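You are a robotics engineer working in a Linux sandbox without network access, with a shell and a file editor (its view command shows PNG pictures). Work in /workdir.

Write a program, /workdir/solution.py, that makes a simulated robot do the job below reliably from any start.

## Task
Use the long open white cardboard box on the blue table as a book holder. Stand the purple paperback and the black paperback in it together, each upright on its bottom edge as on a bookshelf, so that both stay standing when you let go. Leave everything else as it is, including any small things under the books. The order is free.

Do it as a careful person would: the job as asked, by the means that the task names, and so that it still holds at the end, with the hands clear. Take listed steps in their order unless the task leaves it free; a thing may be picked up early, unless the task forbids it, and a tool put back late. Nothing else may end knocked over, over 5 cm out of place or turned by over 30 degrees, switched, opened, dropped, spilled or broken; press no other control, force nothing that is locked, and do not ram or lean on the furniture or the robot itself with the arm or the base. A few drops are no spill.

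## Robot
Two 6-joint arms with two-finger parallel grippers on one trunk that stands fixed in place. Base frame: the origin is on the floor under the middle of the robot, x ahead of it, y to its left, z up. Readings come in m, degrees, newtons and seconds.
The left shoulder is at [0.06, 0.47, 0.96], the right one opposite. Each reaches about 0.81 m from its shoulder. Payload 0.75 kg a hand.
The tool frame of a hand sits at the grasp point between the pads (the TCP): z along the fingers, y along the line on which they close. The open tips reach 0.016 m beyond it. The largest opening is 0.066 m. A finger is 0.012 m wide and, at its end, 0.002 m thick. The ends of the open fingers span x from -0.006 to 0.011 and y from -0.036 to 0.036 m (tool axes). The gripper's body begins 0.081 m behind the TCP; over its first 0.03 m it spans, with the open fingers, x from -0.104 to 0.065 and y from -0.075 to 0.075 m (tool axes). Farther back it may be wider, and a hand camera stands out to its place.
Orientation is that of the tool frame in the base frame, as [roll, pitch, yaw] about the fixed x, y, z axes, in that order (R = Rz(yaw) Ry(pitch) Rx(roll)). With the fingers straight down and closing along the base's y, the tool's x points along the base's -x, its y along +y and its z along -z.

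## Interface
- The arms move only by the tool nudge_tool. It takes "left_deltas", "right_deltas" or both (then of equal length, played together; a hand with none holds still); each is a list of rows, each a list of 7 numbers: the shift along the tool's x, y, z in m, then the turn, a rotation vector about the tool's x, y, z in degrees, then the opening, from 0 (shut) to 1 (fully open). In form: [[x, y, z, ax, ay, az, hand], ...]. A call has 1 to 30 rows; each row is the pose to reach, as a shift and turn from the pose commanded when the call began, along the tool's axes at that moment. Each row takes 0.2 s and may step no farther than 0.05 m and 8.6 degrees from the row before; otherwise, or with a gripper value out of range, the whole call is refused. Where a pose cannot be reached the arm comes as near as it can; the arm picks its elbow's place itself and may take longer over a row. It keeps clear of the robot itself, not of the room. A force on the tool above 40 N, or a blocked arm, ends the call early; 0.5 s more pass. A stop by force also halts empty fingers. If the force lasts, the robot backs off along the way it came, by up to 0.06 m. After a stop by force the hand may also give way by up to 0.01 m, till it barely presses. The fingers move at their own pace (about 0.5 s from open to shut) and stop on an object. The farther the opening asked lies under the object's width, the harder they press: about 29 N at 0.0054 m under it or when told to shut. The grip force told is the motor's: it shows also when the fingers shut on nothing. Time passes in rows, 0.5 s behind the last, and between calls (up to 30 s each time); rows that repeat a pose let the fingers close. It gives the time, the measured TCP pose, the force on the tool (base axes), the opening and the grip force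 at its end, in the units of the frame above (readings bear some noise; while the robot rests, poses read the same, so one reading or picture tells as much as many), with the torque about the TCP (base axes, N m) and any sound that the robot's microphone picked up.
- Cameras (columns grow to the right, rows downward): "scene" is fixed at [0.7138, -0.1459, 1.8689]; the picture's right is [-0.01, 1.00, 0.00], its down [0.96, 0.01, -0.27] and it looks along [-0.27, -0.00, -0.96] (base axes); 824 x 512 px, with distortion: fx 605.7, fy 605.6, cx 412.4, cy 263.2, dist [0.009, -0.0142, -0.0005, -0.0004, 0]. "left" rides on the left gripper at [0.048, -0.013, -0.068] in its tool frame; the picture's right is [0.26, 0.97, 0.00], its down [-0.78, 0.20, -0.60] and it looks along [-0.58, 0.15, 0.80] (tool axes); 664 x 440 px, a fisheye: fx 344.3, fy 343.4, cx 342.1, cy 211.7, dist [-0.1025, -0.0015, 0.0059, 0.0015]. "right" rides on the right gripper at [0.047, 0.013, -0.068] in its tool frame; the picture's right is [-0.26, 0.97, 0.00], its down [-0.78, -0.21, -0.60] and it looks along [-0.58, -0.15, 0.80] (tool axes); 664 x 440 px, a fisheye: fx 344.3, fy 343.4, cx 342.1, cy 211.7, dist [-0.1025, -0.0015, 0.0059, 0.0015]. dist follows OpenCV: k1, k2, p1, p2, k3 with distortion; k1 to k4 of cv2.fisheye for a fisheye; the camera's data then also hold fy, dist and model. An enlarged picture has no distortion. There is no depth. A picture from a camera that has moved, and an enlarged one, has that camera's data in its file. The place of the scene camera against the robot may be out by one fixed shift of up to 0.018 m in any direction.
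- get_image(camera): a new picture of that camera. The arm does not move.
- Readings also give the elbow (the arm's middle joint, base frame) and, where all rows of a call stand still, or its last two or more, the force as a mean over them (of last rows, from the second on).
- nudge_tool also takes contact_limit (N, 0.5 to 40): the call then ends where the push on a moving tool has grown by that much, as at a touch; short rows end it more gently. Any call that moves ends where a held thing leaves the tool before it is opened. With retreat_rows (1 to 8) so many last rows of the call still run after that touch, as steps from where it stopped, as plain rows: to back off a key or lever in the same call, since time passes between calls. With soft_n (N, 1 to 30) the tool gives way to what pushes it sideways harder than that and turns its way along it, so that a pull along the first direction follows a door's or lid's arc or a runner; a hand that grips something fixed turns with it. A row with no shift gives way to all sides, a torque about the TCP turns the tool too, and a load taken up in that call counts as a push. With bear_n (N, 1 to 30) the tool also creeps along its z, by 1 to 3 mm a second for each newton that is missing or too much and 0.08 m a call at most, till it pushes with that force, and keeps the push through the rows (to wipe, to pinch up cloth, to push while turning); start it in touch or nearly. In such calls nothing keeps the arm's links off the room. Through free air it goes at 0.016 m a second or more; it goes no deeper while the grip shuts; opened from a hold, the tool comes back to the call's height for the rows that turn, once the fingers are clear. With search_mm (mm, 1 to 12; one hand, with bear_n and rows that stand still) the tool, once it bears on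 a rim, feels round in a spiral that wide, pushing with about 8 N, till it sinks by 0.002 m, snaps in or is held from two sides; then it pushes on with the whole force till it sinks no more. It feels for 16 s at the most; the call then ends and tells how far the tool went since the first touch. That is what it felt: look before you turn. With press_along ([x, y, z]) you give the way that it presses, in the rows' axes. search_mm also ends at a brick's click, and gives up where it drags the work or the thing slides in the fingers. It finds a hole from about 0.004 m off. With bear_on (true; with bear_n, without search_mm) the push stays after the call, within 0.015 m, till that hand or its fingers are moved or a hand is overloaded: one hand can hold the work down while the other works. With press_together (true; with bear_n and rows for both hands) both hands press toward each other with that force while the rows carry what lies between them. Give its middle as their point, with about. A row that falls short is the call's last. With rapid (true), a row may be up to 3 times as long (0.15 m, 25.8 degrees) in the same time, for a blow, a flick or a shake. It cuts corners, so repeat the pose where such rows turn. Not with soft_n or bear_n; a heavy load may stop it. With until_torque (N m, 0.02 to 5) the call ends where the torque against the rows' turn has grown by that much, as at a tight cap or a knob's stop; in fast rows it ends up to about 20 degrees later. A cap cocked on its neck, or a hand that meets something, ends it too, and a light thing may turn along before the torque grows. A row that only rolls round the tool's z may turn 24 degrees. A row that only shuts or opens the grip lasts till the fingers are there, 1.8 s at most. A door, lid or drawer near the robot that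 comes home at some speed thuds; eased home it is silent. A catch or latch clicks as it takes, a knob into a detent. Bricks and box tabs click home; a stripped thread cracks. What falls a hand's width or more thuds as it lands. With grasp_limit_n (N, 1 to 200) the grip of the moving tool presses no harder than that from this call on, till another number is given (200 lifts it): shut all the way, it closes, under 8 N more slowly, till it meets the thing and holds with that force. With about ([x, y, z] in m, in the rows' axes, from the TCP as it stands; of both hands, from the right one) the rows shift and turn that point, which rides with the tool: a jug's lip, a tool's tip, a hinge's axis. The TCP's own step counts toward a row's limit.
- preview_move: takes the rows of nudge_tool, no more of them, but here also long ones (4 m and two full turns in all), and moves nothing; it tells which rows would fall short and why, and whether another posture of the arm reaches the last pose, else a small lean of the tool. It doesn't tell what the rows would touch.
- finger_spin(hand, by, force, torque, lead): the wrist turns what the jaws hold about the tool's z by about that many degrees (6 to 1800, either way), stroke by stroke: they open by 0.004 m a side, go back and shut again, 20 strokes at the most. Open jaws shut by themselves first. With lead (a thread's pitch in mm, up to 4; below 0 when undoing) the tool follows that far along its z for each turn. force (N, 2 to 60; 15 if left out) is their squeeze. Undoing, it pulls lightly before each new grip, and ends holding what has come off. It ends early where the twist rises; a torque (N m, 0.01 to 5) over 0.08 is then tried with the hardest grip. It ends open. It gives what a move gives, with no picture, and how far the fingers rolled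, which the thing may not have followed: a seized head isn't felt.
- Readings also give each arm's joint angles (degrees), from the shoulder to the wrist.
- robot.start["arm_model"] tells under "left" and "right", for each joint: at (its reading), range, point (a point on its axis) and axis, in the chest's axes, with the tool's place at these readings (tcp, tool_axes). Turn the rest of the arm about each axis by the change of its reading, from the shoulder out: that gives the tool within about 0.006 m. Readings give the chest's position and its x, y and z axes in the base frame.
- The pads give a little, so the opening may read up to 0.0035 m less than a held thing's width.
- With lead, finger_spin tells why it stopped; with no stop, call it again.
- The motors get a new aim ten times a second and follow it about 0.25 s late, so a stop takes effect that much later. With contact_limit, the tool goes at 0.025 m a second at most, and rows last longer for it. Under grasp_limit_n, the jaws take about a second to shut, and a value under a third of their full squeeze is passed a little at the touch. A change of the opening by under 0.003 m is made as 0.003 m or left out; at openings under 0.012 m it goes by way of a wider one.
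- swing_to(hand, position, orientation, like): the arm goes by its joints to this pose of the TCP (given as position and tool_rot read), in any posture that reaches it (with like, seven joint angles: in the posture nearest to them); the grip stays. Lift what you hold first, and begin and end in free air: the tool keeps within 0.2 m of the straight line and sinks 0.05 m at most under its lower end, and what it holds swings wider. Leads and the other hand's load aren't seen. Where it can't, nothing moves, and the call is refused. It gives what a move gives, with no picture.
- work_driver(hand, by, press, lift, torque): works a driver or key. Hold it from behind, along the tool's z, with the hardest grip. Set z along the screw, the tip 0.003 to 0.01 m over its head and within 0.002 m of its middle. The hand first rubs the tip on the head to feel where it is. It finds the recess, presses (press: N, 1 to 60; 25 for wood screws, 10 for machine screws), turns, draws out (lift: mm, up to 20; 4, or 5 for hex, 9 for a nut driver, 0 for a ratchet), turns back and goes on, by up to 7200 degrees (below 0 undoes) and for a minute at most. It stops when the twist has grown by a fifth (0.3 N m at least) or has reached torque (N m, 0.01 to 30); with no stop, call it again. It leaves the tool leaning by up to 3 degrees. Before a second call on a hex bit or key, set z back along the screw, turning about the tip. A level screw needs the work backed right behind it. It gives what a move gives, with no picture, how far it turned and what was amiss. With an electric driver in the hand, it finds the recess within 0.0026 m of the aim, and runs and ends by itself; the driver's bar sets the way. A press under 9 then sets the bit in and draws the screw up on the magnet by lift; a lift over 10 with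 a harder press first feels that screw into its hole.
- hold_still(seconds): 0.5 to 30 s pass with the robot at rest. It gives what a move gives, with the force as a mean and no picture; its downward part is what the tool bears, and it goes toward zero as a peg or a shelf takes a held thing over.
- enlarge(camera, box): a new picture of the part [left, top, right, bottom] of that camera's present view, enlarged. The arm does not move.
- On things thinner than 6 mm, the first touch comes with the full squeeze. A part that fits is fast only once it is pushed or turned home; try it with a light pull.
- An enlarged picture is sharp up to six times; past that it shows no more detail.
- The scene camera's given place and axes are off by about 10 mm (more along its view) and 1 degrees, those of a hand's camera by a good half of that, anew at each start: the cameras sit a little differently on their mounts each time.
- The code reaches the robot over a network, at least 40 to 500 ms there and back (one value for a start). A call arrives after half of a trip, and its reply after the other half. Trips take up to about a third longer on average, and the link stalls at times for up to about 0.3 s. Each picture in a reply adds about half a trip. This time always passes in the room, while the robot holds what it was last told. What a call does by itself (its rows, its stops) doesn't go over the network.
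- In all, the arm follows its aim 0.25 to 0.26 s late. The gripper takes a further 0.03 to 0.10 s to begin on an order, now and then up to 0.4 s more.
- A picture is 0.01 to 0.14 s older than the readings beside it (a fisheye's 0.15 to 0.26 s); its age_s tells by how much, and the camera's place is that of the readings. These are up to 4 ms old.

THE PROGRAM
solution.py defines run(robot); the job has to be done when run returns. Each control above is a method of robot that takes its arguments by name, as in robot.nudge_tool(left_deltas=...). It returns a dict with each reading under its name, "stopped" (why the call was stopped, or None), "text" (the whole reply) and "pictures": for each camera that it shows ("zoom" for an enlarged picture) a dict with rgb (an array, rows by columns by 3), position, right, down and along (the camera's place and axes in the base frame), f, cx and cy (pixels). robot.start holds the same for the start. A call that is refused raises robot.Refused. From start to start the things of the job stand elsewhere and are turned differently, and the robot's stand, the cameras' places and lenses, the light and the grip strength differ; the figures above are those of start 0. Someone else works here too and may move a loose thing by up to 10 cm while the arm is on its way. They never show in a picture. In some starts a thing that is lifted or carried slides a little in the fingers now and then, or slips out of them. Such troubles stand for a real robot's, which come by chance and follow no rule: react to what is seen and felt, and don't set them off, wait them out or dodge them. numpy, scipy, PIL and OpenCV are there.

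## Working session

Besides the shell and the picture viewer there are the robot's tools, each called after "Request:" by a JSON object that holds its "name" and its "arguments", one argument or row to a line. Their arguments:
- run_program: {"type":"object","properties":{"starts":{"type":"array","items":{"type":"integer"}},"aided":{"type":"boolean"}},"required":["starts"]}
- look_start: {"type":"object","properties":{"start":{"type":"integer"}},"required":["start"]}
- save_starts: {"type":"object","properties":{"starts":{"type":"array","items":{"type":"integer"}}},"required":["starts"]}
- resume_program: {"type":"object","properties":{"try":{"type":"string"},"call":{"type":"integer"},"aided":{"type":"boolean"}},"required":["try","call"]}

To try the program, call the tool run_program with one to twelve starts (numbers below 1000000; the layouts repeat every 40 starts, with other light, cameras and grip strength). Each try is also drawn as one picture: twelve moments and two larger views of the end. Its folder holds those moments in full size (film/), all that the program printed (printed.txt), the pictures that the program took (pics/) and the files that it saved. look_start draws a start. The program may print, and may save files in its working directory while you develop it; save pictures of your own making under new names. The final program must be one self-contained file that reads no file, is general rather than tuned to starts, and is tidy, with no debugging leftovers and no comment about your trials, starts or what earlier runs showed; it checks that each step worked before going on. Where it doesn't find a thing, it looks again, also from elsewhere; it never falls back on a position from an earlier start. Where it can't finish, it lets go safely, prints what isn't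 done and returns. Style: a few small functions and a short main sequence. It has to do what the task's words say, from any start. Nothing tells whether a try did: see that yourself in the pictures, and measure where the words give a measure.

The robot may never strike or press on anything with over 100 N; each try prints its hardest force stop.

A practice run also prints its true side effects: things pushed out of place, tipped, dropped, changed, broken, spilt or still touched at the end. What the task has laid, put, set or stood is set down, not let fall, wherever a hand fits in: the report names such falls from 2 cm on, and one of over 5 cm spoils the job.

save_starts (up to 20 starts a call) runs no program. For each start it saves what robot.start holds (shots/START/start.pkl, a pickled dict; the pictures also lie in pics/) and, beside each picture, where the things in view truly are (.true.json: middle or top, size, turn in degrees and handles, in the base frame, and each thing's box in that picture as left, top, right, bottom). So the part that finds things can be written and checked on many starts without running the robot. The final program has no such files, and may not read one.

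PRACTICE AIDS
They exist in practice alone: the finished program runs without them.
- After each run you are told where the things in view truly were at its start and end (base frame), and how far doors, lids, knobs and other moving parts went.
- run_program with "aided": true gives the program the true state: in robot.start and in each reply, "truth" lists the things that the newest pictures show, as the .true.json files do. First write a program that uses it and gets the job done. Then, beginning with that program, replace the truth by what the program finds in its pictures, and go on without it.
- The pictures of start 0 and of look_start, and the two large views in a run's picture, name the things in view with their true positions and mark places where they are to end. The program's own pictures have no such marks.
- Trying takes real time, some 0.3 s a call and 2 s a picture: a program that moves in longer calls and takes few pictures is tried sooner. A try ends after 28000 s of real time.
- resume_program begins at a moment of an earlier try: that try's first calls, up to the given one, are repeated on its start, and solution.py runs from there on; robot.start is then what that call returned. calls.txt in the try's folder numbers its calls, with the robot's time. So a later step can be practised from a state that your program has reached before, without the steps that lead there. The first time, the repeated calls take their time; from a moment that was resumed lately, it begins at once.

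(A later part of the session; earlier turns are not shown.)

```bash
cd /workdir/dev; wc -l p*.py dbg.py; cat build.sh; cat p0_head.py p1_see.py p2_level.py
```

```text
    85 p0_head.py
   260 p1_old.py
   287 p1_see.py
   276 p1_v3.py
    28 p2_level.py
   260 p3_arm.py
    77 p4_old.py
   118 p4_plan.py
   118 p4_v3.py
   377 p5_job.py
   232 p5_old.py
   325 p5_v3.py
    65 dbg.py
  2508 total
cd /workdir/dev
cat p0_head.py p1_see.py p2_level.py p3_arm.py p4_plan.py p5_job.py > lib.py
if [ "$1" = final ]; then cp lib.py ../solution.py; else cat lib.py dbg.py > ../solution.py; fi
python3 -m py_compile ../solution.py && wc -l ../solution.py
"""Stand the purple and the black paperback upright in the open white box.

Poses are 4x4 matrices in the base frame. A book's frame has x toward its bottom
edge, y toward its fore-edge and z out of its front cover. The box's frame lies on
the table under its middle, with x along its length.
"""
import collections
import contextlib
import functools
import itertools
import warnings

import cv2
import numpy as np
from scipy.ndimage import distance_transform_edt, map_coordinates
from scipy.spatial import Delaunay, cKDTree
from scipy.spatial.transform import Rotation

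TABLE = 0.72
BOOK = np.array([0.178, 0.112, 0.022])
COVER_PICTURE = (-0.0155, 0.0584, -0.039, 0.0506)
BOX = np.array([0.226, 0.108, 0.072])
FLOOR = 0.0025
LANE, STAGGER = 0.025, 0.035
FREE_AIR = 0.89
DIRECTIONS = 18
SLANTS = (30, 45, 60, 75)
NAMES = ("purple", "black")
ROUNDS, STEPS_PER_BOOK = 18, 7
RANDOM = np.random.default_rng(0)
UP = np.array([0.0, 0.0, 1.0])


# ---------------------------------------------------------------- geometry

def pose(position=(0, 0, 0), turn=(0, 0, 0)):
    """A pose from a position and a rotation vector in degrees."""
    result = np.eye(4)
    result[:3, :3] = Rotation.from_rotvec(turn, degrees=True).as_matrix()
    result[:3, 3] = position
    return result


def frame(position, z, x):
    """A pose with the given z axis and an x axis as near to x as it can be."""
    z = np.asarray(z, float) / np.linalg.norm(z)
    y = np.cross(z, x)
    y /= np.linalg.norm(y)
    result = pose(position)
    result[:3, :3] = np.column_stack([np.cross(y, z), y, z])
    return result


def inv(p):
    return np.linalg.inv(p)


def place(p, points):
    """Points of a thing's own frame at its pose, or at each of many poses."""
    shift = p[:3, 3] if p.ndim == 2 else p[:, None, :3, 3]
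    return np.asarray(points) @ np.swapaxes(p[..., :3, :3], -1, -2) + shift


def turn_of(p):
    return Rotation.from_matrix(p[:3, :3]).as_rotvec(degrees=True)


def apart(a, b):
    """Distance (m) and angle (degrees) between two poses."""
    step = inv(a) @ b
    return np.linalg.norm(step[:3, 3]), np.linalg.norm(turn_of(step))


def heading(direction):
    return np.degrees(np.arctan2(direction[1], direction[0]))


def raised(p, height):
    return pose(height * UP) @ p


def backed(tool, distance):
    return tool @ pose((0, 0, -distance))


# ---------------------------------------------------------------- pictures

class View:
    """A picture together with its camera."""

    def __init__(self, picture, correction=np.eye(4)):
        self.data = picture
        self.rgb = picture["rgb"]
        self.camera = frame(picture["position"], picture["along"], picture["right"]) @ correction
        self.hidden = np.zeros(self.rgb.shape[:2], np.uint8)

    def pixels(self, points):
        """Where points of the base frame lie in the picture."""
        x, y, z = np.moveaxis(place(inv(self.camera), points), -1, 0)
        k = self.data.get("dist")
        if self.data.get("model") == "fisheye":
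            radius = np.hypot(x, y) + 1e-9
            angle = np.minimum(np.arctan2(radius, z), 1.4)
            scale = angle * np.polyval([k[3], k[2], k[1], k[0], 1], angle ** 2) / radius
        else:
            scale = 1 / np.maximum(z, 1e-3)
            if k is not None:
                r2 = np.minimum((x * x + y * y) * scale ** 2, 1.5)
                scale = scale * np.polyval([k[4], k[1], k[0], 1], r2)
        f = self.data["f"]
        return np.stack([f * x * scale + self.data["cx"],
                         self.data.get("fy", f) * y * scale + self.data["cy"]], -1)

    def shows(self, pixels):
        """Which pixels lie inside the picture and are not hidden by the robot."""
        height, width = self.hidden.shape
        column = np.clip(pixels[..., 0], 0, width - 1).astype(int)
        row = np.clip(pixels[..., 1], 0, height - 1).astype(int)
        inside = (column > 2) & (column < width - 3) & (row > 2) & (row < height - 3)
        return inside & (self.hidden[row, column] == 0)

    def hide(self, corners):
        """Mark the outline of a convex part of the robot as hiding what is behind it."""
        first, second = np.triu_indices(len(corners), 1)
        points = np.linspace(corners[first], corners[second], 7).reshape(-1, 3)
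        points = points[place(inv(self.camera), points)[:, 2] > 0.004]
        if len(points) > 2:
            outline = cv2.convexHull(np.clip(self.pixels(points), -3000, 3000).astype(np.int32))
            cv2.fillConvexPoly(self.hidden, outline, 1)

    def nearest_edges(self):
        """For each direction and pixel, the nearest point of a straight edge that faces that way."""
        points, angles = edge_points(self.rgb)
        tables = []
        for angle in np.arange(DIRECTIONS) * np.pi / DIRECTIONS:
            chosen = points[self.shows(points) & (np.abs(np.sin(angles - angle)) < 0.21)]
            exact = np.full((*self.hidden.shape, 2), -1e3, np.float32)
            exact[tuple(chosen.round().astype(int).T[::-1])] = chosen
            tables.append(exact[tuple(distance_transform_edt(exact[..., 0] < 0, return_distances=False, return_indices=True))])
        return np.array(tables)


def edge_points(rgb):
    """Points on the straight edges of a picture, and the angles of their normals."""
    image = cv2.GaussianBlur((rgb.astype(np.float32) / 255 + 0.02) ** 0.6, (0, 0), 1.1)
    gx, gy = (cv2.Sobel(image, cv2.CV_32F, *d, scale=0.125) for d in ((1, 0), (0, 1)))
    strength = np.sqrt((gx * gx + gy * gy).sum(2))
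    xx, yy, xy = (cv2.GaussianBlur((a * b).sum(2), (0, 0), 2.5) for a, b in ((gx, gx), (gy, gy), (gx, gy)))
    straightness = np.hypot(xx - yy, 2 * xy) / (xx + yy + 1e-12)
    row, column = np.nonzero((strength > max(0.008, 2.5 * np.median(strength))) & (straightness > 0.8))
    angle = 0.5 * np.arctan2(2 * xy, xx - yy)[row, column]
    points, normals = np.column_stack([column, row]), np.column_stack([np.cos(angle), np.sin(angle)])
    before, here, after = (map_coordinates(strength, (points + s * normals).T[::-1], order=1, mode="nearest")
                           for s in (-1, 0, 1))
    peak = (here > before) & (here >= after)
    offset = 0.5 * (before - after)[peak] / (before + after - 2 * here)[peak]
    return points[peak] + offset[:, None] * normals[peak], angle[peak]


# ---------------------------------------------------------------- shapes and their fit

def outline(segments, spacing):
    """Sample (start, end, normal, normal) edges: points, steps and both faces' normals."""
    rows = []
    for start, end, *normals in np.array(segments, float):
        length = np.linalg.norm(end - start)
        count = max(4, int(length / spacing))
        for share in np.linspace(0.002 / length, 1 - 0.002 / length, 2 * count + 1)[1::2]:
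            rows.append([start + share * (end - start), (end - start) / count, *normals])
    return np.array(rows).transpose(1, 0, 2)


def cuboid_edges(size):
    for along in range(3):
        a, b, c = np.roll(np.eye(3), -along, axis=0)
        for first, second in itertools.product((b, -b), (c, -c)):
            yield (first + second - a) * size / 2, (first + second + a) * size / 2, first, second


def level_rectangle(x0, x1, y0, y1, z):
    corners = [(x0, y0, z), (x1, y0, z), (x1, y1, z), (x0, y1, z)]
    return [(corners[i - 1], corners[i], UP, UP) for i in range(4)]


BOOK_SHAPE = outline([*cuboid_edges(BOOK), *level_rectangle(*COVER_PICTURE, BOOK[2] / 2)], 0.006)
BANDS_SHAPE = outline([(BOOK * (-0.48, -0.5, z), BOOK * (0.48, -0.5, z), (0, -1, 0), (0, -1, 0)) for z in (-0.35, 0.35)], 0.006)
FORE_EDGE = BOOK * [(share, 0.5, z) for share in np.linspace(-0.48, 0.48, 24) for z in (-0.26, 0.26)]
BOX_SHAPE = outline([*level_rectangle(-BOX[0] / 2, BOX[0] / 2, -BOX[1] / 2, BOX[1] / 2, BOX[2]),
                     *((a, b, n, n) for a, b, _, _ in level_rectangle(-0.116, 0.116, -0.059, 0.059, 0)
                       for n in [np.sign(np.add(a, b))])], 0.005)
BOX_INSIDE = BOX_SHAPE[0, ::3] * (0.96, 0.92, 1)
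PAGES = np.array([row for share in np.linspace(-0.46, 0.46, 12) for z in (-0.3, 0.3)
                  for row in ((BOOK * (-0.5, share, z), (-1, 0, 0)), (BOOK * (share, 0.5, z), (0, 1, 0)))]).transpose(1, 0, 2)
FINGER_EDGES = np.array([[(-4.5, 34.8, 16), (7.5, 34.8, 16)], [(-3.6, 35, 14), (-25.3, 40.8, -47)],
                         [(7.9, 37.5, 14.5), (16, 55, -25.6)], [(4.7, 38.3, -20), (9.5, 41.3, -46.5)]]) / 1000
FINGERS_SHAPE = outline([(*edge * (1, sign, 1), (1, 0, 0), -UP) for edge in FINGER_EDGES for sign in (1, -1)], 0.002)


def moved(guess, steps):
    """Poses reached from guess by steps (shift in m, turn in degrees) in its own axes."""
    result = np.tile(np.eye(4), (len(steps), 1, 1))
    result[:, :3, :3] = Rotation.from_rotvec(steps[:, 3:], degrees=True).as_matrix()
    result[:, :3, 3] = steps[:, :3]
    return guess @ result


def match(view, shape, poses):
    """Pair a shape's edge points, for many poses, with the picture's edges.

    Gives each point's offset from its partner across the edge and its whole distance (pixels),
    the offset's slope with the pose, and the visible length of edge that the point stands for.
    """
    points, strides, first, second = shape
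    world = place(poses, points)
    pixels = view.pixels(world)
    slopes = np.stack([view.pixels(world + 1e-4 * poses[:, None, :3, i]) - pixels for i in range(3)], -1) * 1e4
    tangents = np.einsum("hnij,nj->hni", slopes, strides)
    lengths = np.linalg.norm(tangents, axis=-1)
    normals = tangents[..., ::-1] * (1, -1) / (lengths[..., None] + 1e-9)
    rays = (view.camera[:3, 3] - world) @ poses[:, :3, :3]
    ranges = np.linalg.norm(rays, axis=-1)
    facing = np.maximum((rays * first).sum(-1), (rays * second).sum(-1)) / ranges
    seen = (facing > np.where((first == second).all(-1), np.minimum(0.6 * ranges, 0.3), 0.02)) & view.shows(pixels)
    direction = (np.arctan2(normals[..., 1], normals[..., 0]) * DIRECTIONS / np.pi).round().astype(int) % DIRECTIONS
    column, row = np.moveaxis(pixels.round().astype(int) * seen[..., None], -1, 0)
    gaps = view.nearest_edges[direction, row, column] - pixels
    by_shift = np.einsum("hni,hnij->hnj", normals, slopes)
    slopes = np.concatenate([by_shift, np.radians(np.cross(points, by_shift))], -1)
    return (gaps * normals).sum(-1), np.linalg.norm(gaps, axis=-1), slopes, seen * lengths


Fit = collections.namedtuple("Fit", "pose share doubt")


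def doubt_of(shift, turn):
    """The covariance of a pose that is unsure by so many m along and degrees about its own axes."""
    return np.diag(np.concatenate([shift * np.ones(3), turn * np.ones(3)]) ** 2)


def fit(view, shape, guess, doubt, tolerance=1.5, starts=1000, colour=None):
    """The pose near guess at which a shape's edges lie on the picture's edges.

    Many starts are refined and thinned out; gives the best, the share of its edges that
    were found and the doubt left. colour tells for many poses how well the picture's colours suit them.
    """
    random = np.random.default_rng(0)
    steps, boldness = random.multivariate_normal(np.zeros(6), doubt, starts), random.uniform(0.15, 1, (starts, 1))
    steps[0], trust = 0, inv(doubt)
    shape = shape[:, match(view, shape, moved(guess, steps[:50]))[3].any(0)]
    for reach, keep in ((18, 1), (12, 0.5), (8, 0.6), (6, 1), (4, 0.5), (3, 1), (2, 0.4), (0, 1), (0, 1), (0, 0)):
        poses = moved(guess, steps)
        offsets, distances, slopes, lengths = match(view, shape, poses)
        within = tolerance * np.maximum(reach * boldness, 1.5)
        weights = lengths * (distances < 1.5 * within + 2) * np.exp(-(offsets / within) ** 2) / (5 * within ** 2)
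        weighted = slopes.transpose(0, 2, 1) * weights[:, None]
        normal, pull = weighted @ slopes + trust, (weighted @ offsets[..., None])[..., 0] - steps @ trust
        slack = tolerance * max(1, reach / 4)
        hits = lengths * (distances < 2 * slack + 2) * np.exp(-0.5 * (offsets / slack) ** 2)
        share = hits.sum(1) / (lengths.sum(1) + 40) * (colour(poses) if colour else 1)
        best = np.argsort(0.005 * (steps @ trust * steps).sum(1) - share)[:max(1, int(keep * len(steps)))]
        steps, boldness = (steps + np.linalg.solve(normal, pull[..., None])[..., 0])[best], boldness[best]
    return Fit(moved(guess, steps)[0], share[best[0]], inv(normal[best[0]]))


def in_sight(view, points, parts):
    """Which points none of these convex parts hides from the camera."""
    rays = np.linspace(points, view.camera[:3, 3], 250)[1:]
    return sum((Delaunay(part).find_simplex(rays) >= 0 for part in parts), np.zeros(rays.shape[:2])).max(0) == 0


def unhidden(view, shape, guess, parts):
    return shape[:, in_sight(view, place(guess, shape[0]), parts)]


def tint(view, image, points):
    """A test of poses: how bright the image is where these points of the thing lie."""
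    def test(poses):
        pixels = view.pixels(place(poses, points))
        values = map_coordinates(image, np.moveaxis(pixels, -1, 0)[::-1], order=0, mode="nearest")
        return np.average(values, 1, view.shows(pixels) + 1e-6) ** 2
    return test


def fit_box(view, guess, doubt, parts=(), starts=1000):
    """The box in a picture; no table may show through it."""
    not_table = 1 - colours(cv2.GaussianBlur(view.rgb, (0, 0), 1) / 255)[0]
    return fit(view, unhidden(view, BOX_SHAPE, guess, parts), guess, doubt, 1.5, starts, tint(view, not_table, BOX_INSIDE))


def fit_close(view, name, guess, doubt, starts):
    """A book seen from near by. From the side its spine has to be dark and its pages pale."""
    shape = np.hstack([BOOK_SHAPE, BANDS_SHAPE] if name == "black" else [BOOK_SHAPE])
    shape[1] *= (1, 2.5, 2.5)
    _, side, height = place(inv(guess), view.camera[:3, 3])
    image = cv2.blur(view.rgb, (3, 3)) / np.percentile(view.rgb[..., 1], 80)
    suits = np.clip((image.min(2) - 0.2) / 0.15 if side > 0 else (0.85 - image.max(2)) / 0.25, 0, 1)
    colour = tint(view, suits, FORE_EDGE * (1, np.sign(side), 1))
    return fit(view, shape, guess, doubt, 2.5, starts, colour if height < 0.11 else None)


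def fit_upright(view, guess, doubt, parts=()):
    """An upright book seen from above, where the pale edges of its pages show."""
    pale = np.clip(2.5 * view.rgb.min(2) / np.percentile(view.rgb[..., 1], 99) - 0.3, 0, 1)
    points, normals = PAGES
    toward = place(inv(guess), view.camera[:3, 3]) - points
    pages = points[((toward * normals).sum(1) > 0.15) & in_sight(view, place(guess, points), parts)]
    if len(pages) < 6:
        return Fit(guess, 0.0, doubt)
    return fit(view, unhidden(view, BOOK_SHAPE, guess, parts), guess, doubt, colour=tint(view, pale, pages))


# ---------------------------------------------------------------- finding things on the table

MAP_STEP, MAP_CELLS, MAP_MIDDLE = 0.003, 400, np.array([0.55, 0.0])


def map_points(cells, angle):
    """Base x, y of cells (row, column) of a map of the table turned by angle."""
    turn = pose(turn=(0, 0, angle))[:2, :2]
    return MAP_MIDDLE + (np.asarray(cells) - (MAP_CELLS - 1) / 2) * MAP_STEP @ turn.T


def table_map(view, height):
    """The picture seen from straight above at that height, and which cells it covers."""
    flat = map_points(np.moveaxis(np.indices((MAP_CELLS, MAP_CELLS)), 0, -1), 0)
    pixels = view.pixels(np.dstack([flat, np.full(flat.shape[:2], height)])).astype(np.float32)
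    smooth = cv2.GaussianBlur(view.rgb, (0, 0), 0.8).astype(np.float32) / 255
    return cv2.remap(smooth, pixels, None, cv2.INTER_LINEAR), view.shows(pixels).astype(np.float32)


def colours(image):
    """How blue, purple and bright each cell is, from 0 to 1."""
    red, green, blue = np.moveaxis(image, -1, 0) + 0.02
    is_blue = np.clip((blue / red - 1.6) / 0.5, 0, 1)
    is_purple = np.clip((np.minimum(red, blue) / green - 1.1) / 0.15, 0, 1)
    return is_blue, is_purple, np.clip((green / np.percentile(green, 90) - 0.3) / 0.3, 0, 1)


def table_top(image):
    """Which cells lie within the outline of the blue table."""
    blue = cv2.morphologyEx((colours(image)[0] > 0.5).astype(np.uint8), cv2.MORPH_OPEN, np.ones((11, 11)))
    return blue.any() and cv2.fillConvexPoly(blue, cv2.convexHull(cv2.findNonZero(blue)), 1) > 0


def rectangles(image, covered, size, inside, count=12):
    """The best places (merit, x, y, heading) on the table for a rectangle with edges round it and that filling."""
    length, width = (np.asarray(size[:2]) / MAP_STEP / 2).round().astype(int)
    layers = np.dstack([(image + 0.02) ** 0.6, covered, inside, colours(image)[0]])
    merits, angles = np.full(covered.shape, -9.0, np.float32), np.zeros(covered.shape)
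    for angle in range(-90, 90, 3):
        turning = cv2.getRotationMatrix2D([(MAP_CELLS - 1) / 2] * 2, angle, 1)
        turned = cv2.warpAffine(layers, turning, covered.shape)
        known, filling, is_blue = np.moveaxis(turned[..., 3:], -1, 0)
        merit = cv2.blur(np.where(known > 0.99, filling, 0.3), (2 * width - 5, 2 * length - 5))
        for axis, offset, window in ((0, length, (2 * width, 1)), (1, width, (1, 2 * length))):
            step = np.linalg.norm(np.gradient(turned[..., :3], axis=axis), axis=2)
            step = cv2.dilate(np.minimum(step / 0.06, 1), np.ones((3, 3)))
            step, beside = (cv2.blur(np.where(known > 0.99, a, 0.3), window) for a in (step, is_blue))
            for sign in (1, -1):
                merit += 0.25 * np.roll(step, sign * offset, axis) + 0.1 * np.roll(beside, sign * (offset + 9), axis)
        merit = cv2.warpAffine(merit, turning, covered.shape, flags=cv2.INTER_LINEAR | cv2.WARP_INVERSE_MAP)
        angles[merit > merits] = angle
        merits = np.maximum(merit, merits)
    found, merits = [], np.where(table_top(image), merits, -9)
    while len(found) < count and merits.max() > 0:
        cell = np.unravel_index(merits.argmax(), merits.shape)
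        found.append((merits[cell], *map_points(cell, 0), -angles[cell]))
        cv2.circle(merits, (int(cell[1]), int(cell[0])), 14, -9, -1)
    return found


def rays_of(view, pixels):
    """Unit rays, in the base frame, through pixels of a picture without fisheye."""
    data = view.data
    matrix = np.array([[data["f"], 0, data["cx"]], [0, data.get("fy", data["f"]), data["cy"]], [0, 0, 1]])
    flat = cv2.undistortPoints(pixels.reshape(-1, 1, 2).astype(float), matrix, data.get("dist"))[:, 0]
    rays = np.column_stack([flat, np.ones(len(flat))]) @ view.camera[:3, :3].T
    return rays / np.linalg.norm(rays, axis=1, keepdims=True)


def levelling(view):
    """The small turn of a camera that makes the room's straight lines run level and square."""
    grey = cv2.cvtColor(view.rgb, cv2.COLOR_RGB2GRAY)
    lines = cv2.createLineSegmentDetector(cv2.LSD_REFINE_STD, 1.0, 0.6, 1.0).detect(grey)[0].reshape(-1, 2, 2)
    lengths = np.linalg.norm(lines[:, 0] - lines[:, 1], axis=1)
    lines, lengths = lines[lengths > 25], lengths[lengths > 25]
    planes = np.cross(rays_of(view, lines[:, 0]), rays_of(view, lines[:, 1]))
    planes /= np.linalg.norm(planes, axis=1, keepdims=True)
    doubts = 0.05 + 10 / lengths
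    turn = np.zeros(3)
    for slack in (3, 2, 1.5, 1, 0.7, 0.5, 0.3, 0.2, 0.1, 0, 0, 0):
        turned = planes @ pose(turn=turn)[:3, :3].T
        axes = np.eye(3)[np.abs(turned[:, :2]).argmin(1)]
        errors, slopes = np.degrees((turned * axes).sum(1)), np.cross(turned, axes)
        weighted = slopes.T * (1 + (errors / (2 * doubts + slack)) ** 2) ** -2 / doubts ** 2
        turn -= np.linalg.solve(weighted @ slopes + np.eye(3), weighted @ errors + turn)
    return pose(turn=turn)[:3, :3]
```

```bash
cd /workdir/dev; cat p3_arm.py p4_plan.py
```

```text
# ---------------------------------------------------------------- the arms

class Trouble(Exception):
    """A step that did not work."""


def block(low, high):
    return np.array(list(itertools.product(*zip(low, high))), float)


def fingers(width):
    """Corners of both fingers, in the tool frame, at that opening."""
    one = np.vstack([block((-0.006, 0.001, 0.017), (0.01, 0.006, 0.017)), block((-0.033, 0.008, -0.08), (0.028, 0.04, -0.055))])
    return [(one + (0, width / 2, 0)) * (1, sign, 1) for sign in (1, -1)]


PALM = [block((-0.03, -0.075, -0.125), (0.025, 0.075, -0.081)), block((-0.115, -0.022, -0.135), (-0.02, 0.022, -0.08)),
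        block((0.02, -0.025, -0.1), (0.062, 0.025, -0.056)), block((-0.03, -0.03, -0.24), (0.03, 0.03, -0.125))]
BOOK_CORNERS = block(-BOOK / 2, BOOK / 2)
BOX_CORNERS = block(BOX * (-0.5, -0.5, 0), BOX * (0.5, 0.5, 1))


def hand_parts(tool, width):
    return [place(tool, part) for part in PALM + fingers(width)]


def filled(parts):
    """The corners of convex parts and the points midway between them."""
    return np.unique(np.vstack([((p[:, None] + p) / 2).reshape(-1, 3) for p in parts]).round(3), axis=0)


HAND_POINTS = filled([*PALM, block((-0.006, -0.04, -0.06), (0.011, 0.04, 0.016))])


def between(start, end, step=0.02, angle=4.0):
    """Poses on the straight way from start to end, without the start."""
    distance, turn = apart(start, end)
    shares = np.linspace(0, 1, 1 + int(np.ceil(max(distance / step, turn / angle, 1))))[1:]
    change = inv(start) @ end
    return moved(start, np.outer(shares, [*change[:3, 3], *turn_of(change)]))


class Arm:
    """One arm: its readings, its kinematics and its moves."""

    LINKS, BEND = (0.3059, 0.3, 0.1997), 11.31
    LOW, HIGH = np.array([[-175, -104, 2, -175, -105, -175], [175, 70, 178, 175, 126, 175]])

    def __init__(self, robot, side, readings):
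        self.robot, self.side, self.readings = robot, side, readings
        self.sign = 1 if side == "left" else -1
        self.shoulder = np.array([0.06, 0.47 * self.sign, 0.96])
        self.mirror = np.array([-self.sign, 1, 1, -self.sign, 1, -self.sign])
        self.opening, self.mounting, self.camera = 1.0, np.eye(4), None
        self.load, self.slant, self.held, self.since = None, None, None, 0

    @property
    def tool(self):
        turn = Rotation.from_euler("xyz", self.readings[self.side + "_tool_rot"], degrees=True)
        return pose(self.readings[self.side + "_position"], turn.as_rotvec(degrees=True))

    @property
    def joints(self):
        return np.delete(self.readings[self.side + "_joint angles"], 2)

    @property
    def width(self):
        return self.readings[self.side + "_gripper_width"]

    def points(self, joints):
        """Points on the hand, the forearm and the held book for each row of joint angles."""
        tools, elbows = self.forward(joints)
        local = np.vstack([HAND_POINTS, place(self.held, filled([BOOK_CORNERS]))]) if self.load else HAND_POINTS
        wrists = tools[:, :3, 3] - self.LINKS[2] * tools[:, :3, 2]
        return np.concatenate([place(tools, local), np.linspace(elbows, wrists, 8, axis=1)], 1)

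    def parts(self):
        """The hand, the forearm and the held book as convex parts."""
        forearm = self.points(self.joints)[0, -8:, None] + block((-0.04,) * 3, (0.04,) * 3)
        book = [place(self.tool @ self.held, BOOK_CORNERS)] if self.load else []
        return [*hand_parts(self.tool, self.width), forearm.reshape(-1, 3), *book]

    def forward(self, joints):
        """The tool's pose and the elbow's place for each row of joint angles."""
        q = np.atleast_2d(joints) * self.mirror
        upper = Rotation.from_euler("ZY", q[:, :2] + (0, self.BEND), degrees=True)
        fore = Rotation.from_euler("ZY", np.column_stack([q[:, 0], q[:, 1] + q[:, 2]]), degrees=True)
        hand = fore * Rotation.from_euler("ZYZ", q[:, 3:], degrees=True)
        elbows = self.shoulder + upper.apply(self.LINKS[0] * UP)
        tools = np.tile(np.eye(4), (len(q), 1, 1))
        tools[:, :3, :3] = hand.as_matrix()
        tools[:, :3, 3] = elbows + fore.apply(self.LINKS[1] * UP) + hand.apply(self.LINKS[2] * UP)
        return tools, elbows

    def inverse(self, tools, flip):
        """Joint angles for each tool pose, with the wrist bent one way or the other."""
        upper, fore, hand = self.LINKS
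        x, y, z = (tools[:, :3, 3] - hand * tools[:, :3, 2] - self.shoulder).T
        elbow = np.arccos(np.clip((x * x + y * y + z * z - upper ** 2 - fore ** 2) / (2 * upper * fore), -1, 1))
        lean = np.arctan2(np.hypot(x, y), z) - np.arctan2(fore * np.sin(elbow), upper + fore * np.cos(elbow))
        waist = np.arctan2(y, x)
        m = Rotation.from_euler("ZY", np.column_stack([waist, lean + elbow])).inv().as_matrix() @ tools[:, :3, :3]
        wrist = (np.arctan2(flip * m[:, 1, 2], flip * m[:, 0, 2]), flip * np.arccos(np.clip(m[:, 2, 2], -1, 1)),
                 np.arctan2(flip * m[:, 2, 1], -flip * m[:, 2, 0]))
        angles = np.degrees(np.column_stack([waist, lean, elbow, *wrist]))
        return (angles + (0, -self.BEND, self.BEND, 0, 0, 0)) * self.mirror

    def postures(self, stations):
        """Both ways to pass straight through these poses: the strain and the first joint angles.

        The strain grows toward the joints' limits, full stretch and a straight wrist; 1 is as much as is safe.
        """
        tools = np.concatenate([stations[:1], *map(between, stations, stations[1:])])
        for flip in (1, -1):
            q = self.inverse(tools, flip)
            room = np.minimum(q - self.LOW, self.HIGH - q).min()
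            jump = np.abs(np.diff(q, axis=0)).max(initial=0)
            yield max(0, (75 - q[:, 2].min()) / 36, (25 - room) / 20, jump / 40, (25 - np.abs(q[:, 4]).min()) / 20), q[0]

    def posture(self, stations, like=None):
        """The strain and first joint angles of the way that is easy and near to the given angles."""
        like = self.joints if like is None else like
        return min(self.postures(stations), key=lambda way: way[0] ** 4 + np.abs(way[1] - like).sum() / 1500)

    def view(self):
        """A new picture of the hand's camera."""
        view = View(self.robot.get_image(camera=self.side)["pictures"][self.side], self.mounting)
        for finger in fingers(self.width):
            view.hide(place(self.tool, finger))
        return view

    def calibrate(self):
        """Find how the hand's camera sits on its mount from where it shows the open fingers."""
        view = View(self.robot.get_image(camera=self.side)["pictures"][self.side])
        tool, share, _ = fit(view, FINGERS_SHAPE, self.tool, doubt_of(0.005, 0.3), 2.5)
        if share > 0.5:
            self.mounting = inv(view.camera) @ self.tool @ inv(tool) @ view.camera
        self.camera = inv(self.tool) @ view.camera @ self.mounting

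    def call(self, control, **arguments):
        """Run one control of the robot; a stop is a Trouble."""
        reply = getattr(self.robot, control)(**arguments)
        self.readings.update(reply)
        if reply["stopped"]:
            raise Trouble(f"the {self.side} arm stopped: {reply['stopped']}")

    def regardless(self):
        """A context in which a failed move is passed over."""
        return contextlib.suppress(Trouble, self.robot.Refused)

    def shift(self, target, step=0.02):
        """Move straight by as much as the target lies from the tool."""
        start = self.tool
        way = between(start, target, step)
        for first in range(0, len(way), 30):
            steps = inv(way[first - 1] if first else start) @ way[first:first + 30]
            rows = [[*s[:3, 3].tolist(), *turn_of(s).tolist(), self.opening] for s in steps]
            self.call("nudge_tool", **{self.side + "_deltas": rows})

    def go(self, target, step=0.02, tries=6):
        """Move straight to the target, and again for what the soft joints fell short.

        Near full stretch the joints' friction alone can read as a force, so one stop is borne.
        """
        stops = 0
        for _ in range(tries):
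            try:
                self.shift(target, step)
            except Trouble:
                stops += 1
                if stops > 1:
                    raise
            distance, angle = apart(self.tool, target)
            if distance < 0.0025 and angle < 0.8:
                return

    def lower(self, seconds):
        """Creep straight down for that long, or till what is held rests on something."""
        self.call("nudge_tool", bear_n=3, press_along=(-UP @ self.tool[:3, :3]).tolist(),
                  **{self.side + "_deltas": [[0, 0, 0, 0, 0, 0, self.opening]] * round(5 * seconds)})

    def set_down(self):
        for _ in range(4):
            height = self.tool[2, 3]
            self.lower(3)
            if height - self.tool[2, 3] < 0.006:
                return

    def set_fingers(self, opening, rows=3):
        openings = np.linspace(self.opening, opening, rows + 1)[1:].tolist()
        self.opening = opening
        self.call("nudge_tool", **{self.side + "_deltas": [[0, 0, 0, 0, 0, 0, o] for o in [*openings, opening]]})

    def grips(self):
        return abs(self.width - BOOK[2]) < 0.005

    def check_grip(self):
        if not self.grips():
            raise Trouble(f"the {self.side} hand does not hold the book")

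    def let_go(self):
        """Open the fingers slowly and draw them back along themselves."""
        self.set_fingers(max(self.opening, 0.8), 8)
        self.load = None
        self.go(backed(self.tool, 0.08), 0.01, 1)
        self.set_fingers(1.0, 1)

    def swing(self, joints):
        tool = self.forward(joints)[0][0]
        self.call("swing_to", hand=self.side, position=tool[:3, 3].tolist(), like=np.insert(joints, 2, 0).tolist(),
                  orientation=Rotation.from_matrix(tool[:3, :3]).as_euler("xyz", degrees=True).tolist())

    def travel(self, stations, obstacles, like=None):
        """Swing through free air to the first of these poses, in a posture that suits them all."""
        goal = self.posture(stations, like)[1]
        if np.abs(goal - self.joints).max() < 5:
            return
        for step in (35, 20, 12, 8):
            way = self.route(self.joints, goal, cKDTree(obstacles))
            gone = np.append(0, np.abs(np.diff(way, axis=0)).max(1).cumsum())
            with contextlib.suppress(self.robot.Refused):
                for mark in np.linspace(0, gone[-1], 2 + int(gone[-1] / step))[1:]:
                    self.swing(np.array([np.interp(mark, gone, angles) for angles in way.T]))
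                return
        raise Trouble(f"the {self.side} arm cannot swing to its place")

    def lever(self, joints):
        """For each row of joint angles, the lever with which the held book's weight turns it between the pads."""
        if not self.load:
            return np.zeros(len(joints))
        tools = self.forward(joints)[0]
        return np.abs(tools[:, 2, :3] @ np.cross(self.held[:3, 3] - 0.008 * UP, (0, 1, 0)))

    def crowding(self, ways, obstacles):
        """For each way, how much too low or too near to the obstacles it comes, beyond what its ends do."""
        points = self.points(ways.reshape(-1, 6))
        nearest = obstacles.query(points, distance_upper_bound=0.07)[0]
        room = np.minimum(points[..., 2] - FREE_AIR, nearest - 0.07).min(1).reshape(ways.shape[:2]).T
        return np.maximum(0, np.minimum(0, np.linspace(room[0], room[-1], len(room))) - 0.005 - room).max(0)

    def route(self, start, goal, obstacles):
        """A short way in joint angles that stays high and clear, and on which a held book hangs well."""
        line = np.linspace(start, goal, 21)
        waves, best = np.sin(np.outer(np.linspace(0, np.pi, len(line)), (1, 2))), np.zeros((2, 6))
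        for spread in (0, 1, 0.7, 0.5, 0.3, 0.2):
            sizes = np.linspace(0, spread, 100 if spread else 1)[:, None, None]
            bends = best + sizes * RANDOM.normal(size=(len(sizes), 2, 6)) * np.outer((1, 0.5), (15, 25, 25, 45, 40, 45))
            ways = np.clip(line + waves @ bends, np.minimum(line, self.LOW + (10, 10, 35, 10, 10, 10)), np.maximum(line, self.HIGH - 10))
            crowding = self.crowding(ways, obstacles)
            twist = np.maximum(0, self.lever(ways.reshape(-1, 6)).reshape(ways.shape[:2]).max(1) - 0.03)
            lengths = np.linalg.norm(np.diff(ways, axis=1) * (2, 2, 2, 1, 1, 1), axis=2).sum(1)
            choice = np.argmin(lengths / 1e4 + twist + 10 * crowding + (crowding > 0))
            best = bends[choice]
            if not spread and crowding[0] == twist[0] == 0:
                break
        if crowding[choice] > 0:
            raise Trouble(f"no free way for the {self.side} arm")
        return ways[choice]


# ---------------------------------------------------------------- grips and plans

def grip(arm, slant):
    """The tool in a book's frame, slanting in over one top corner, with a finger on each cover."""
    cos, sin = np.cos(np.radians(slant)), np.sin(np.radians(slant))
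    along = np.array([cos, -arm.sign * sin, 0])
    tips = np.array([0.026 - BOOK[0] / 2, 0.02 * arm.sign, 0])
    return frame(tips - 0.016 * along, along, (sin, arm.sign * cos, 0))


def dipped(tool, angle):
    """The tool with its fingers pointing lower by that angle."""
    axis = np.cross(UP, tool[:3, 2])
    return tool @ pose(turn=angle * (axis / np.linalg.norm(axis)) @ tool[:3, :3])


def overlooking(book, hold):
    """The tool's pose from which its camera shows the whole of a lying book."""
    tool = dipped(book @ hold @ pose(turn=(0, 20, 0)), 36)
    tool[:3, 3] = book[:3, 3] - tool[:3, :3] @ (-0.11, 0, 0.15) + 0.035 * UP
    return tool


def taking_stations(book, hold):
    """Tool poses for a lying book: above it, looking at its corner, before it, round it, and lifted."""
    tool = raised(dipped(book @ hold, 5), 0.007)
    looking = raised(tool @ pose((0.032, 0, -0.1)), 0.055)
    return [raised(looking, 0.055), looking, tool @ pose((0.012, 0, -0.055)), tool, raised(tool, 0.17)]


def standing_at(box, along, across, way, arm):
    """An upright book in the box, for an arm that reaches in along way times the box's x."""
    return box @ frame((along, across, FLOOR + BOOK[0] / 2), (0, way * arm.sign, 0), -UP)


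def placing_stations(goal, hold):
    """Tool poses for standing a book: high up, short of the box, over it, in it, drawn back and clear."""
    tool = goal @ hold
    back = -tool[:3, 2] * (1, 1, 0) / np.linalg.norm(tool[:2, 2])
    short, away = pose(0.1 * back + 0.22 * UP) @ tool, backed(tool, 0.08)
    return [pose(0.04 * (back + UP)) @ short, short, raised(tool, 0.115), tool, away, pose(0.04 * back + 0.09 * UP) @ away]


def watching(arm, target, azimuth):
    """The tool's pose from which its camera looks at the target from that side, slightly downward."""
    along = pose(turn=(0, 0, azimuth))[:3, :3] @ (0.33, 0, -0.12)
    return frame(target - along, along, np.cross(UP, along)) @ inv(arm.camera)


def viewpoint(watcher, holder, goal, standing):
    """The pose from which the free hand best sees a book go to its goal."""
    target, stations = goal[:3, 3] + 0.07 * UP, placing_stations(goal, inv(holder.held))
    flip = np.sign(holder.posture(stations)[1][4])
    busy = cKDTree(holder.points(holder.inverse(np.array(stations), flip)).reshape(-1, 3))

    def cost(azimuth):
        strain, joints = watcher.posture([watching(watcher, target, azimuth)], np.zeros(6))
        crowding = max(0, 0.12 - busy.query(watcher.points(joints)[0])[0].min())
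        slant = abs((azimuth - heading(stations[0][:3, 2]) + 180) % 360 - 180)
        behind = sum(np.cos(np.radians(azimuth - heading(goal[:3, 3] - book[:3, 3]))) > 0.3 for book in standing)
        return strain ** 4 + 30 * crowding + min(abs(slant - 50) + 10, abs(slant - 140)) / 100 + 0.3 * behind

    return watching(watcher, target, min(range(-180, 180, 10), key=lambda a: cost(a) + RANDOM.uniform(0, 0.05)))


Move = collections.namedtuple("Move", "cost joints arm slant slot")
Plan = collections.namedtuple("Plan", "cost take stand")


def slots_beside(other=None):
    """Places (along, across, way) in the box, beside the book that stands there at (along, across) if any.

    The second book stays nearer to its hand than the first, so that the fingers have room to open.
    """
    if other is None:
        return list(itertools.product((-0.018, 0, 0.018), (LANE, -LANE), (1, -1)))
    across = np.clip(other[1] - np.sign(other[1]) * 2 * LANE, -LANE - 0.004, LANE + 0.004)
    return [(other[0] - STAGGER * way, across, way) for way in (1, -1) if other[0] * way > -0.01]


def ways_to_take(arms, book, solids):
    for arm, slant in itertools.product(arms, SLANTS):
        stations = taking_stations(book, grip(arm, slant))
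        hand = place(np.array(stations), HAND_POINTS)
        blocked = any((Delaunay(solid).find_simplex(hand) >= 0).any() for solid in solids)
        for strain, joints in arm.postures(stations):
            yield Move(strain ** 4 + 3 * blocked + abs(slant - 55) / 300, joints, arm, slant, None)


def ways_to_stand(arms, box, slots):
    for arm, slant, slot in itertools.product(arms, SLANTS, slots):
        for strain, joints in arm.postures(placing_stations(standing_at(box, *slot, arm), grip(arm, slant))):
            yield Move(strain ** 4 + (slot[0] / 0.09) ** 2 + abs(slant - 55) / 300, joints, arm, slant, slot)


def best_plan(takes, stands):
    """The easiest pair of a way to take a book and a way to stand it, with a handover if need be."""
    def cost(take, stand):
        if take.arm is stand.arm:
            return np.abs(take.joints - stand.joints).sum() / 1500 + 99 * (take.slant != stand.slant)
        return 1 + abs(take.joints[3]) / 1500 + 99 * (min(take.slant, stand.slant) < 45 or take.slant + stand.slant < 105)

    return min((Plan(take.cost + stand.cost + cost(take, stand), take, stand) for take, stand in itertools.product(takes, stands)),
               key=lambda plan: plan.cost)


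def first_of_two(arms, box, takes, orders):
    """Which book to stand first, and how, so that the other is easy as well."""
    options = []
    for slot in slots_beside():
        now, later = (list(ways_to_stand(arms, box, slots)) for slots in ([slot], slots_beside(slot)))
        for one, other in orders:
            first, second = best_plan(takes[one], now), best_plan(takes[other], later)
            hiding = place(inv(box), second.stand.arm.shoulder * (1, -1, 1))[1] * slot[1] > 0
            options.append((first.cost + second.cost + 0.2 * hiding, one, first))
    return min(options, key=lambda option: option[0])[1:]
```

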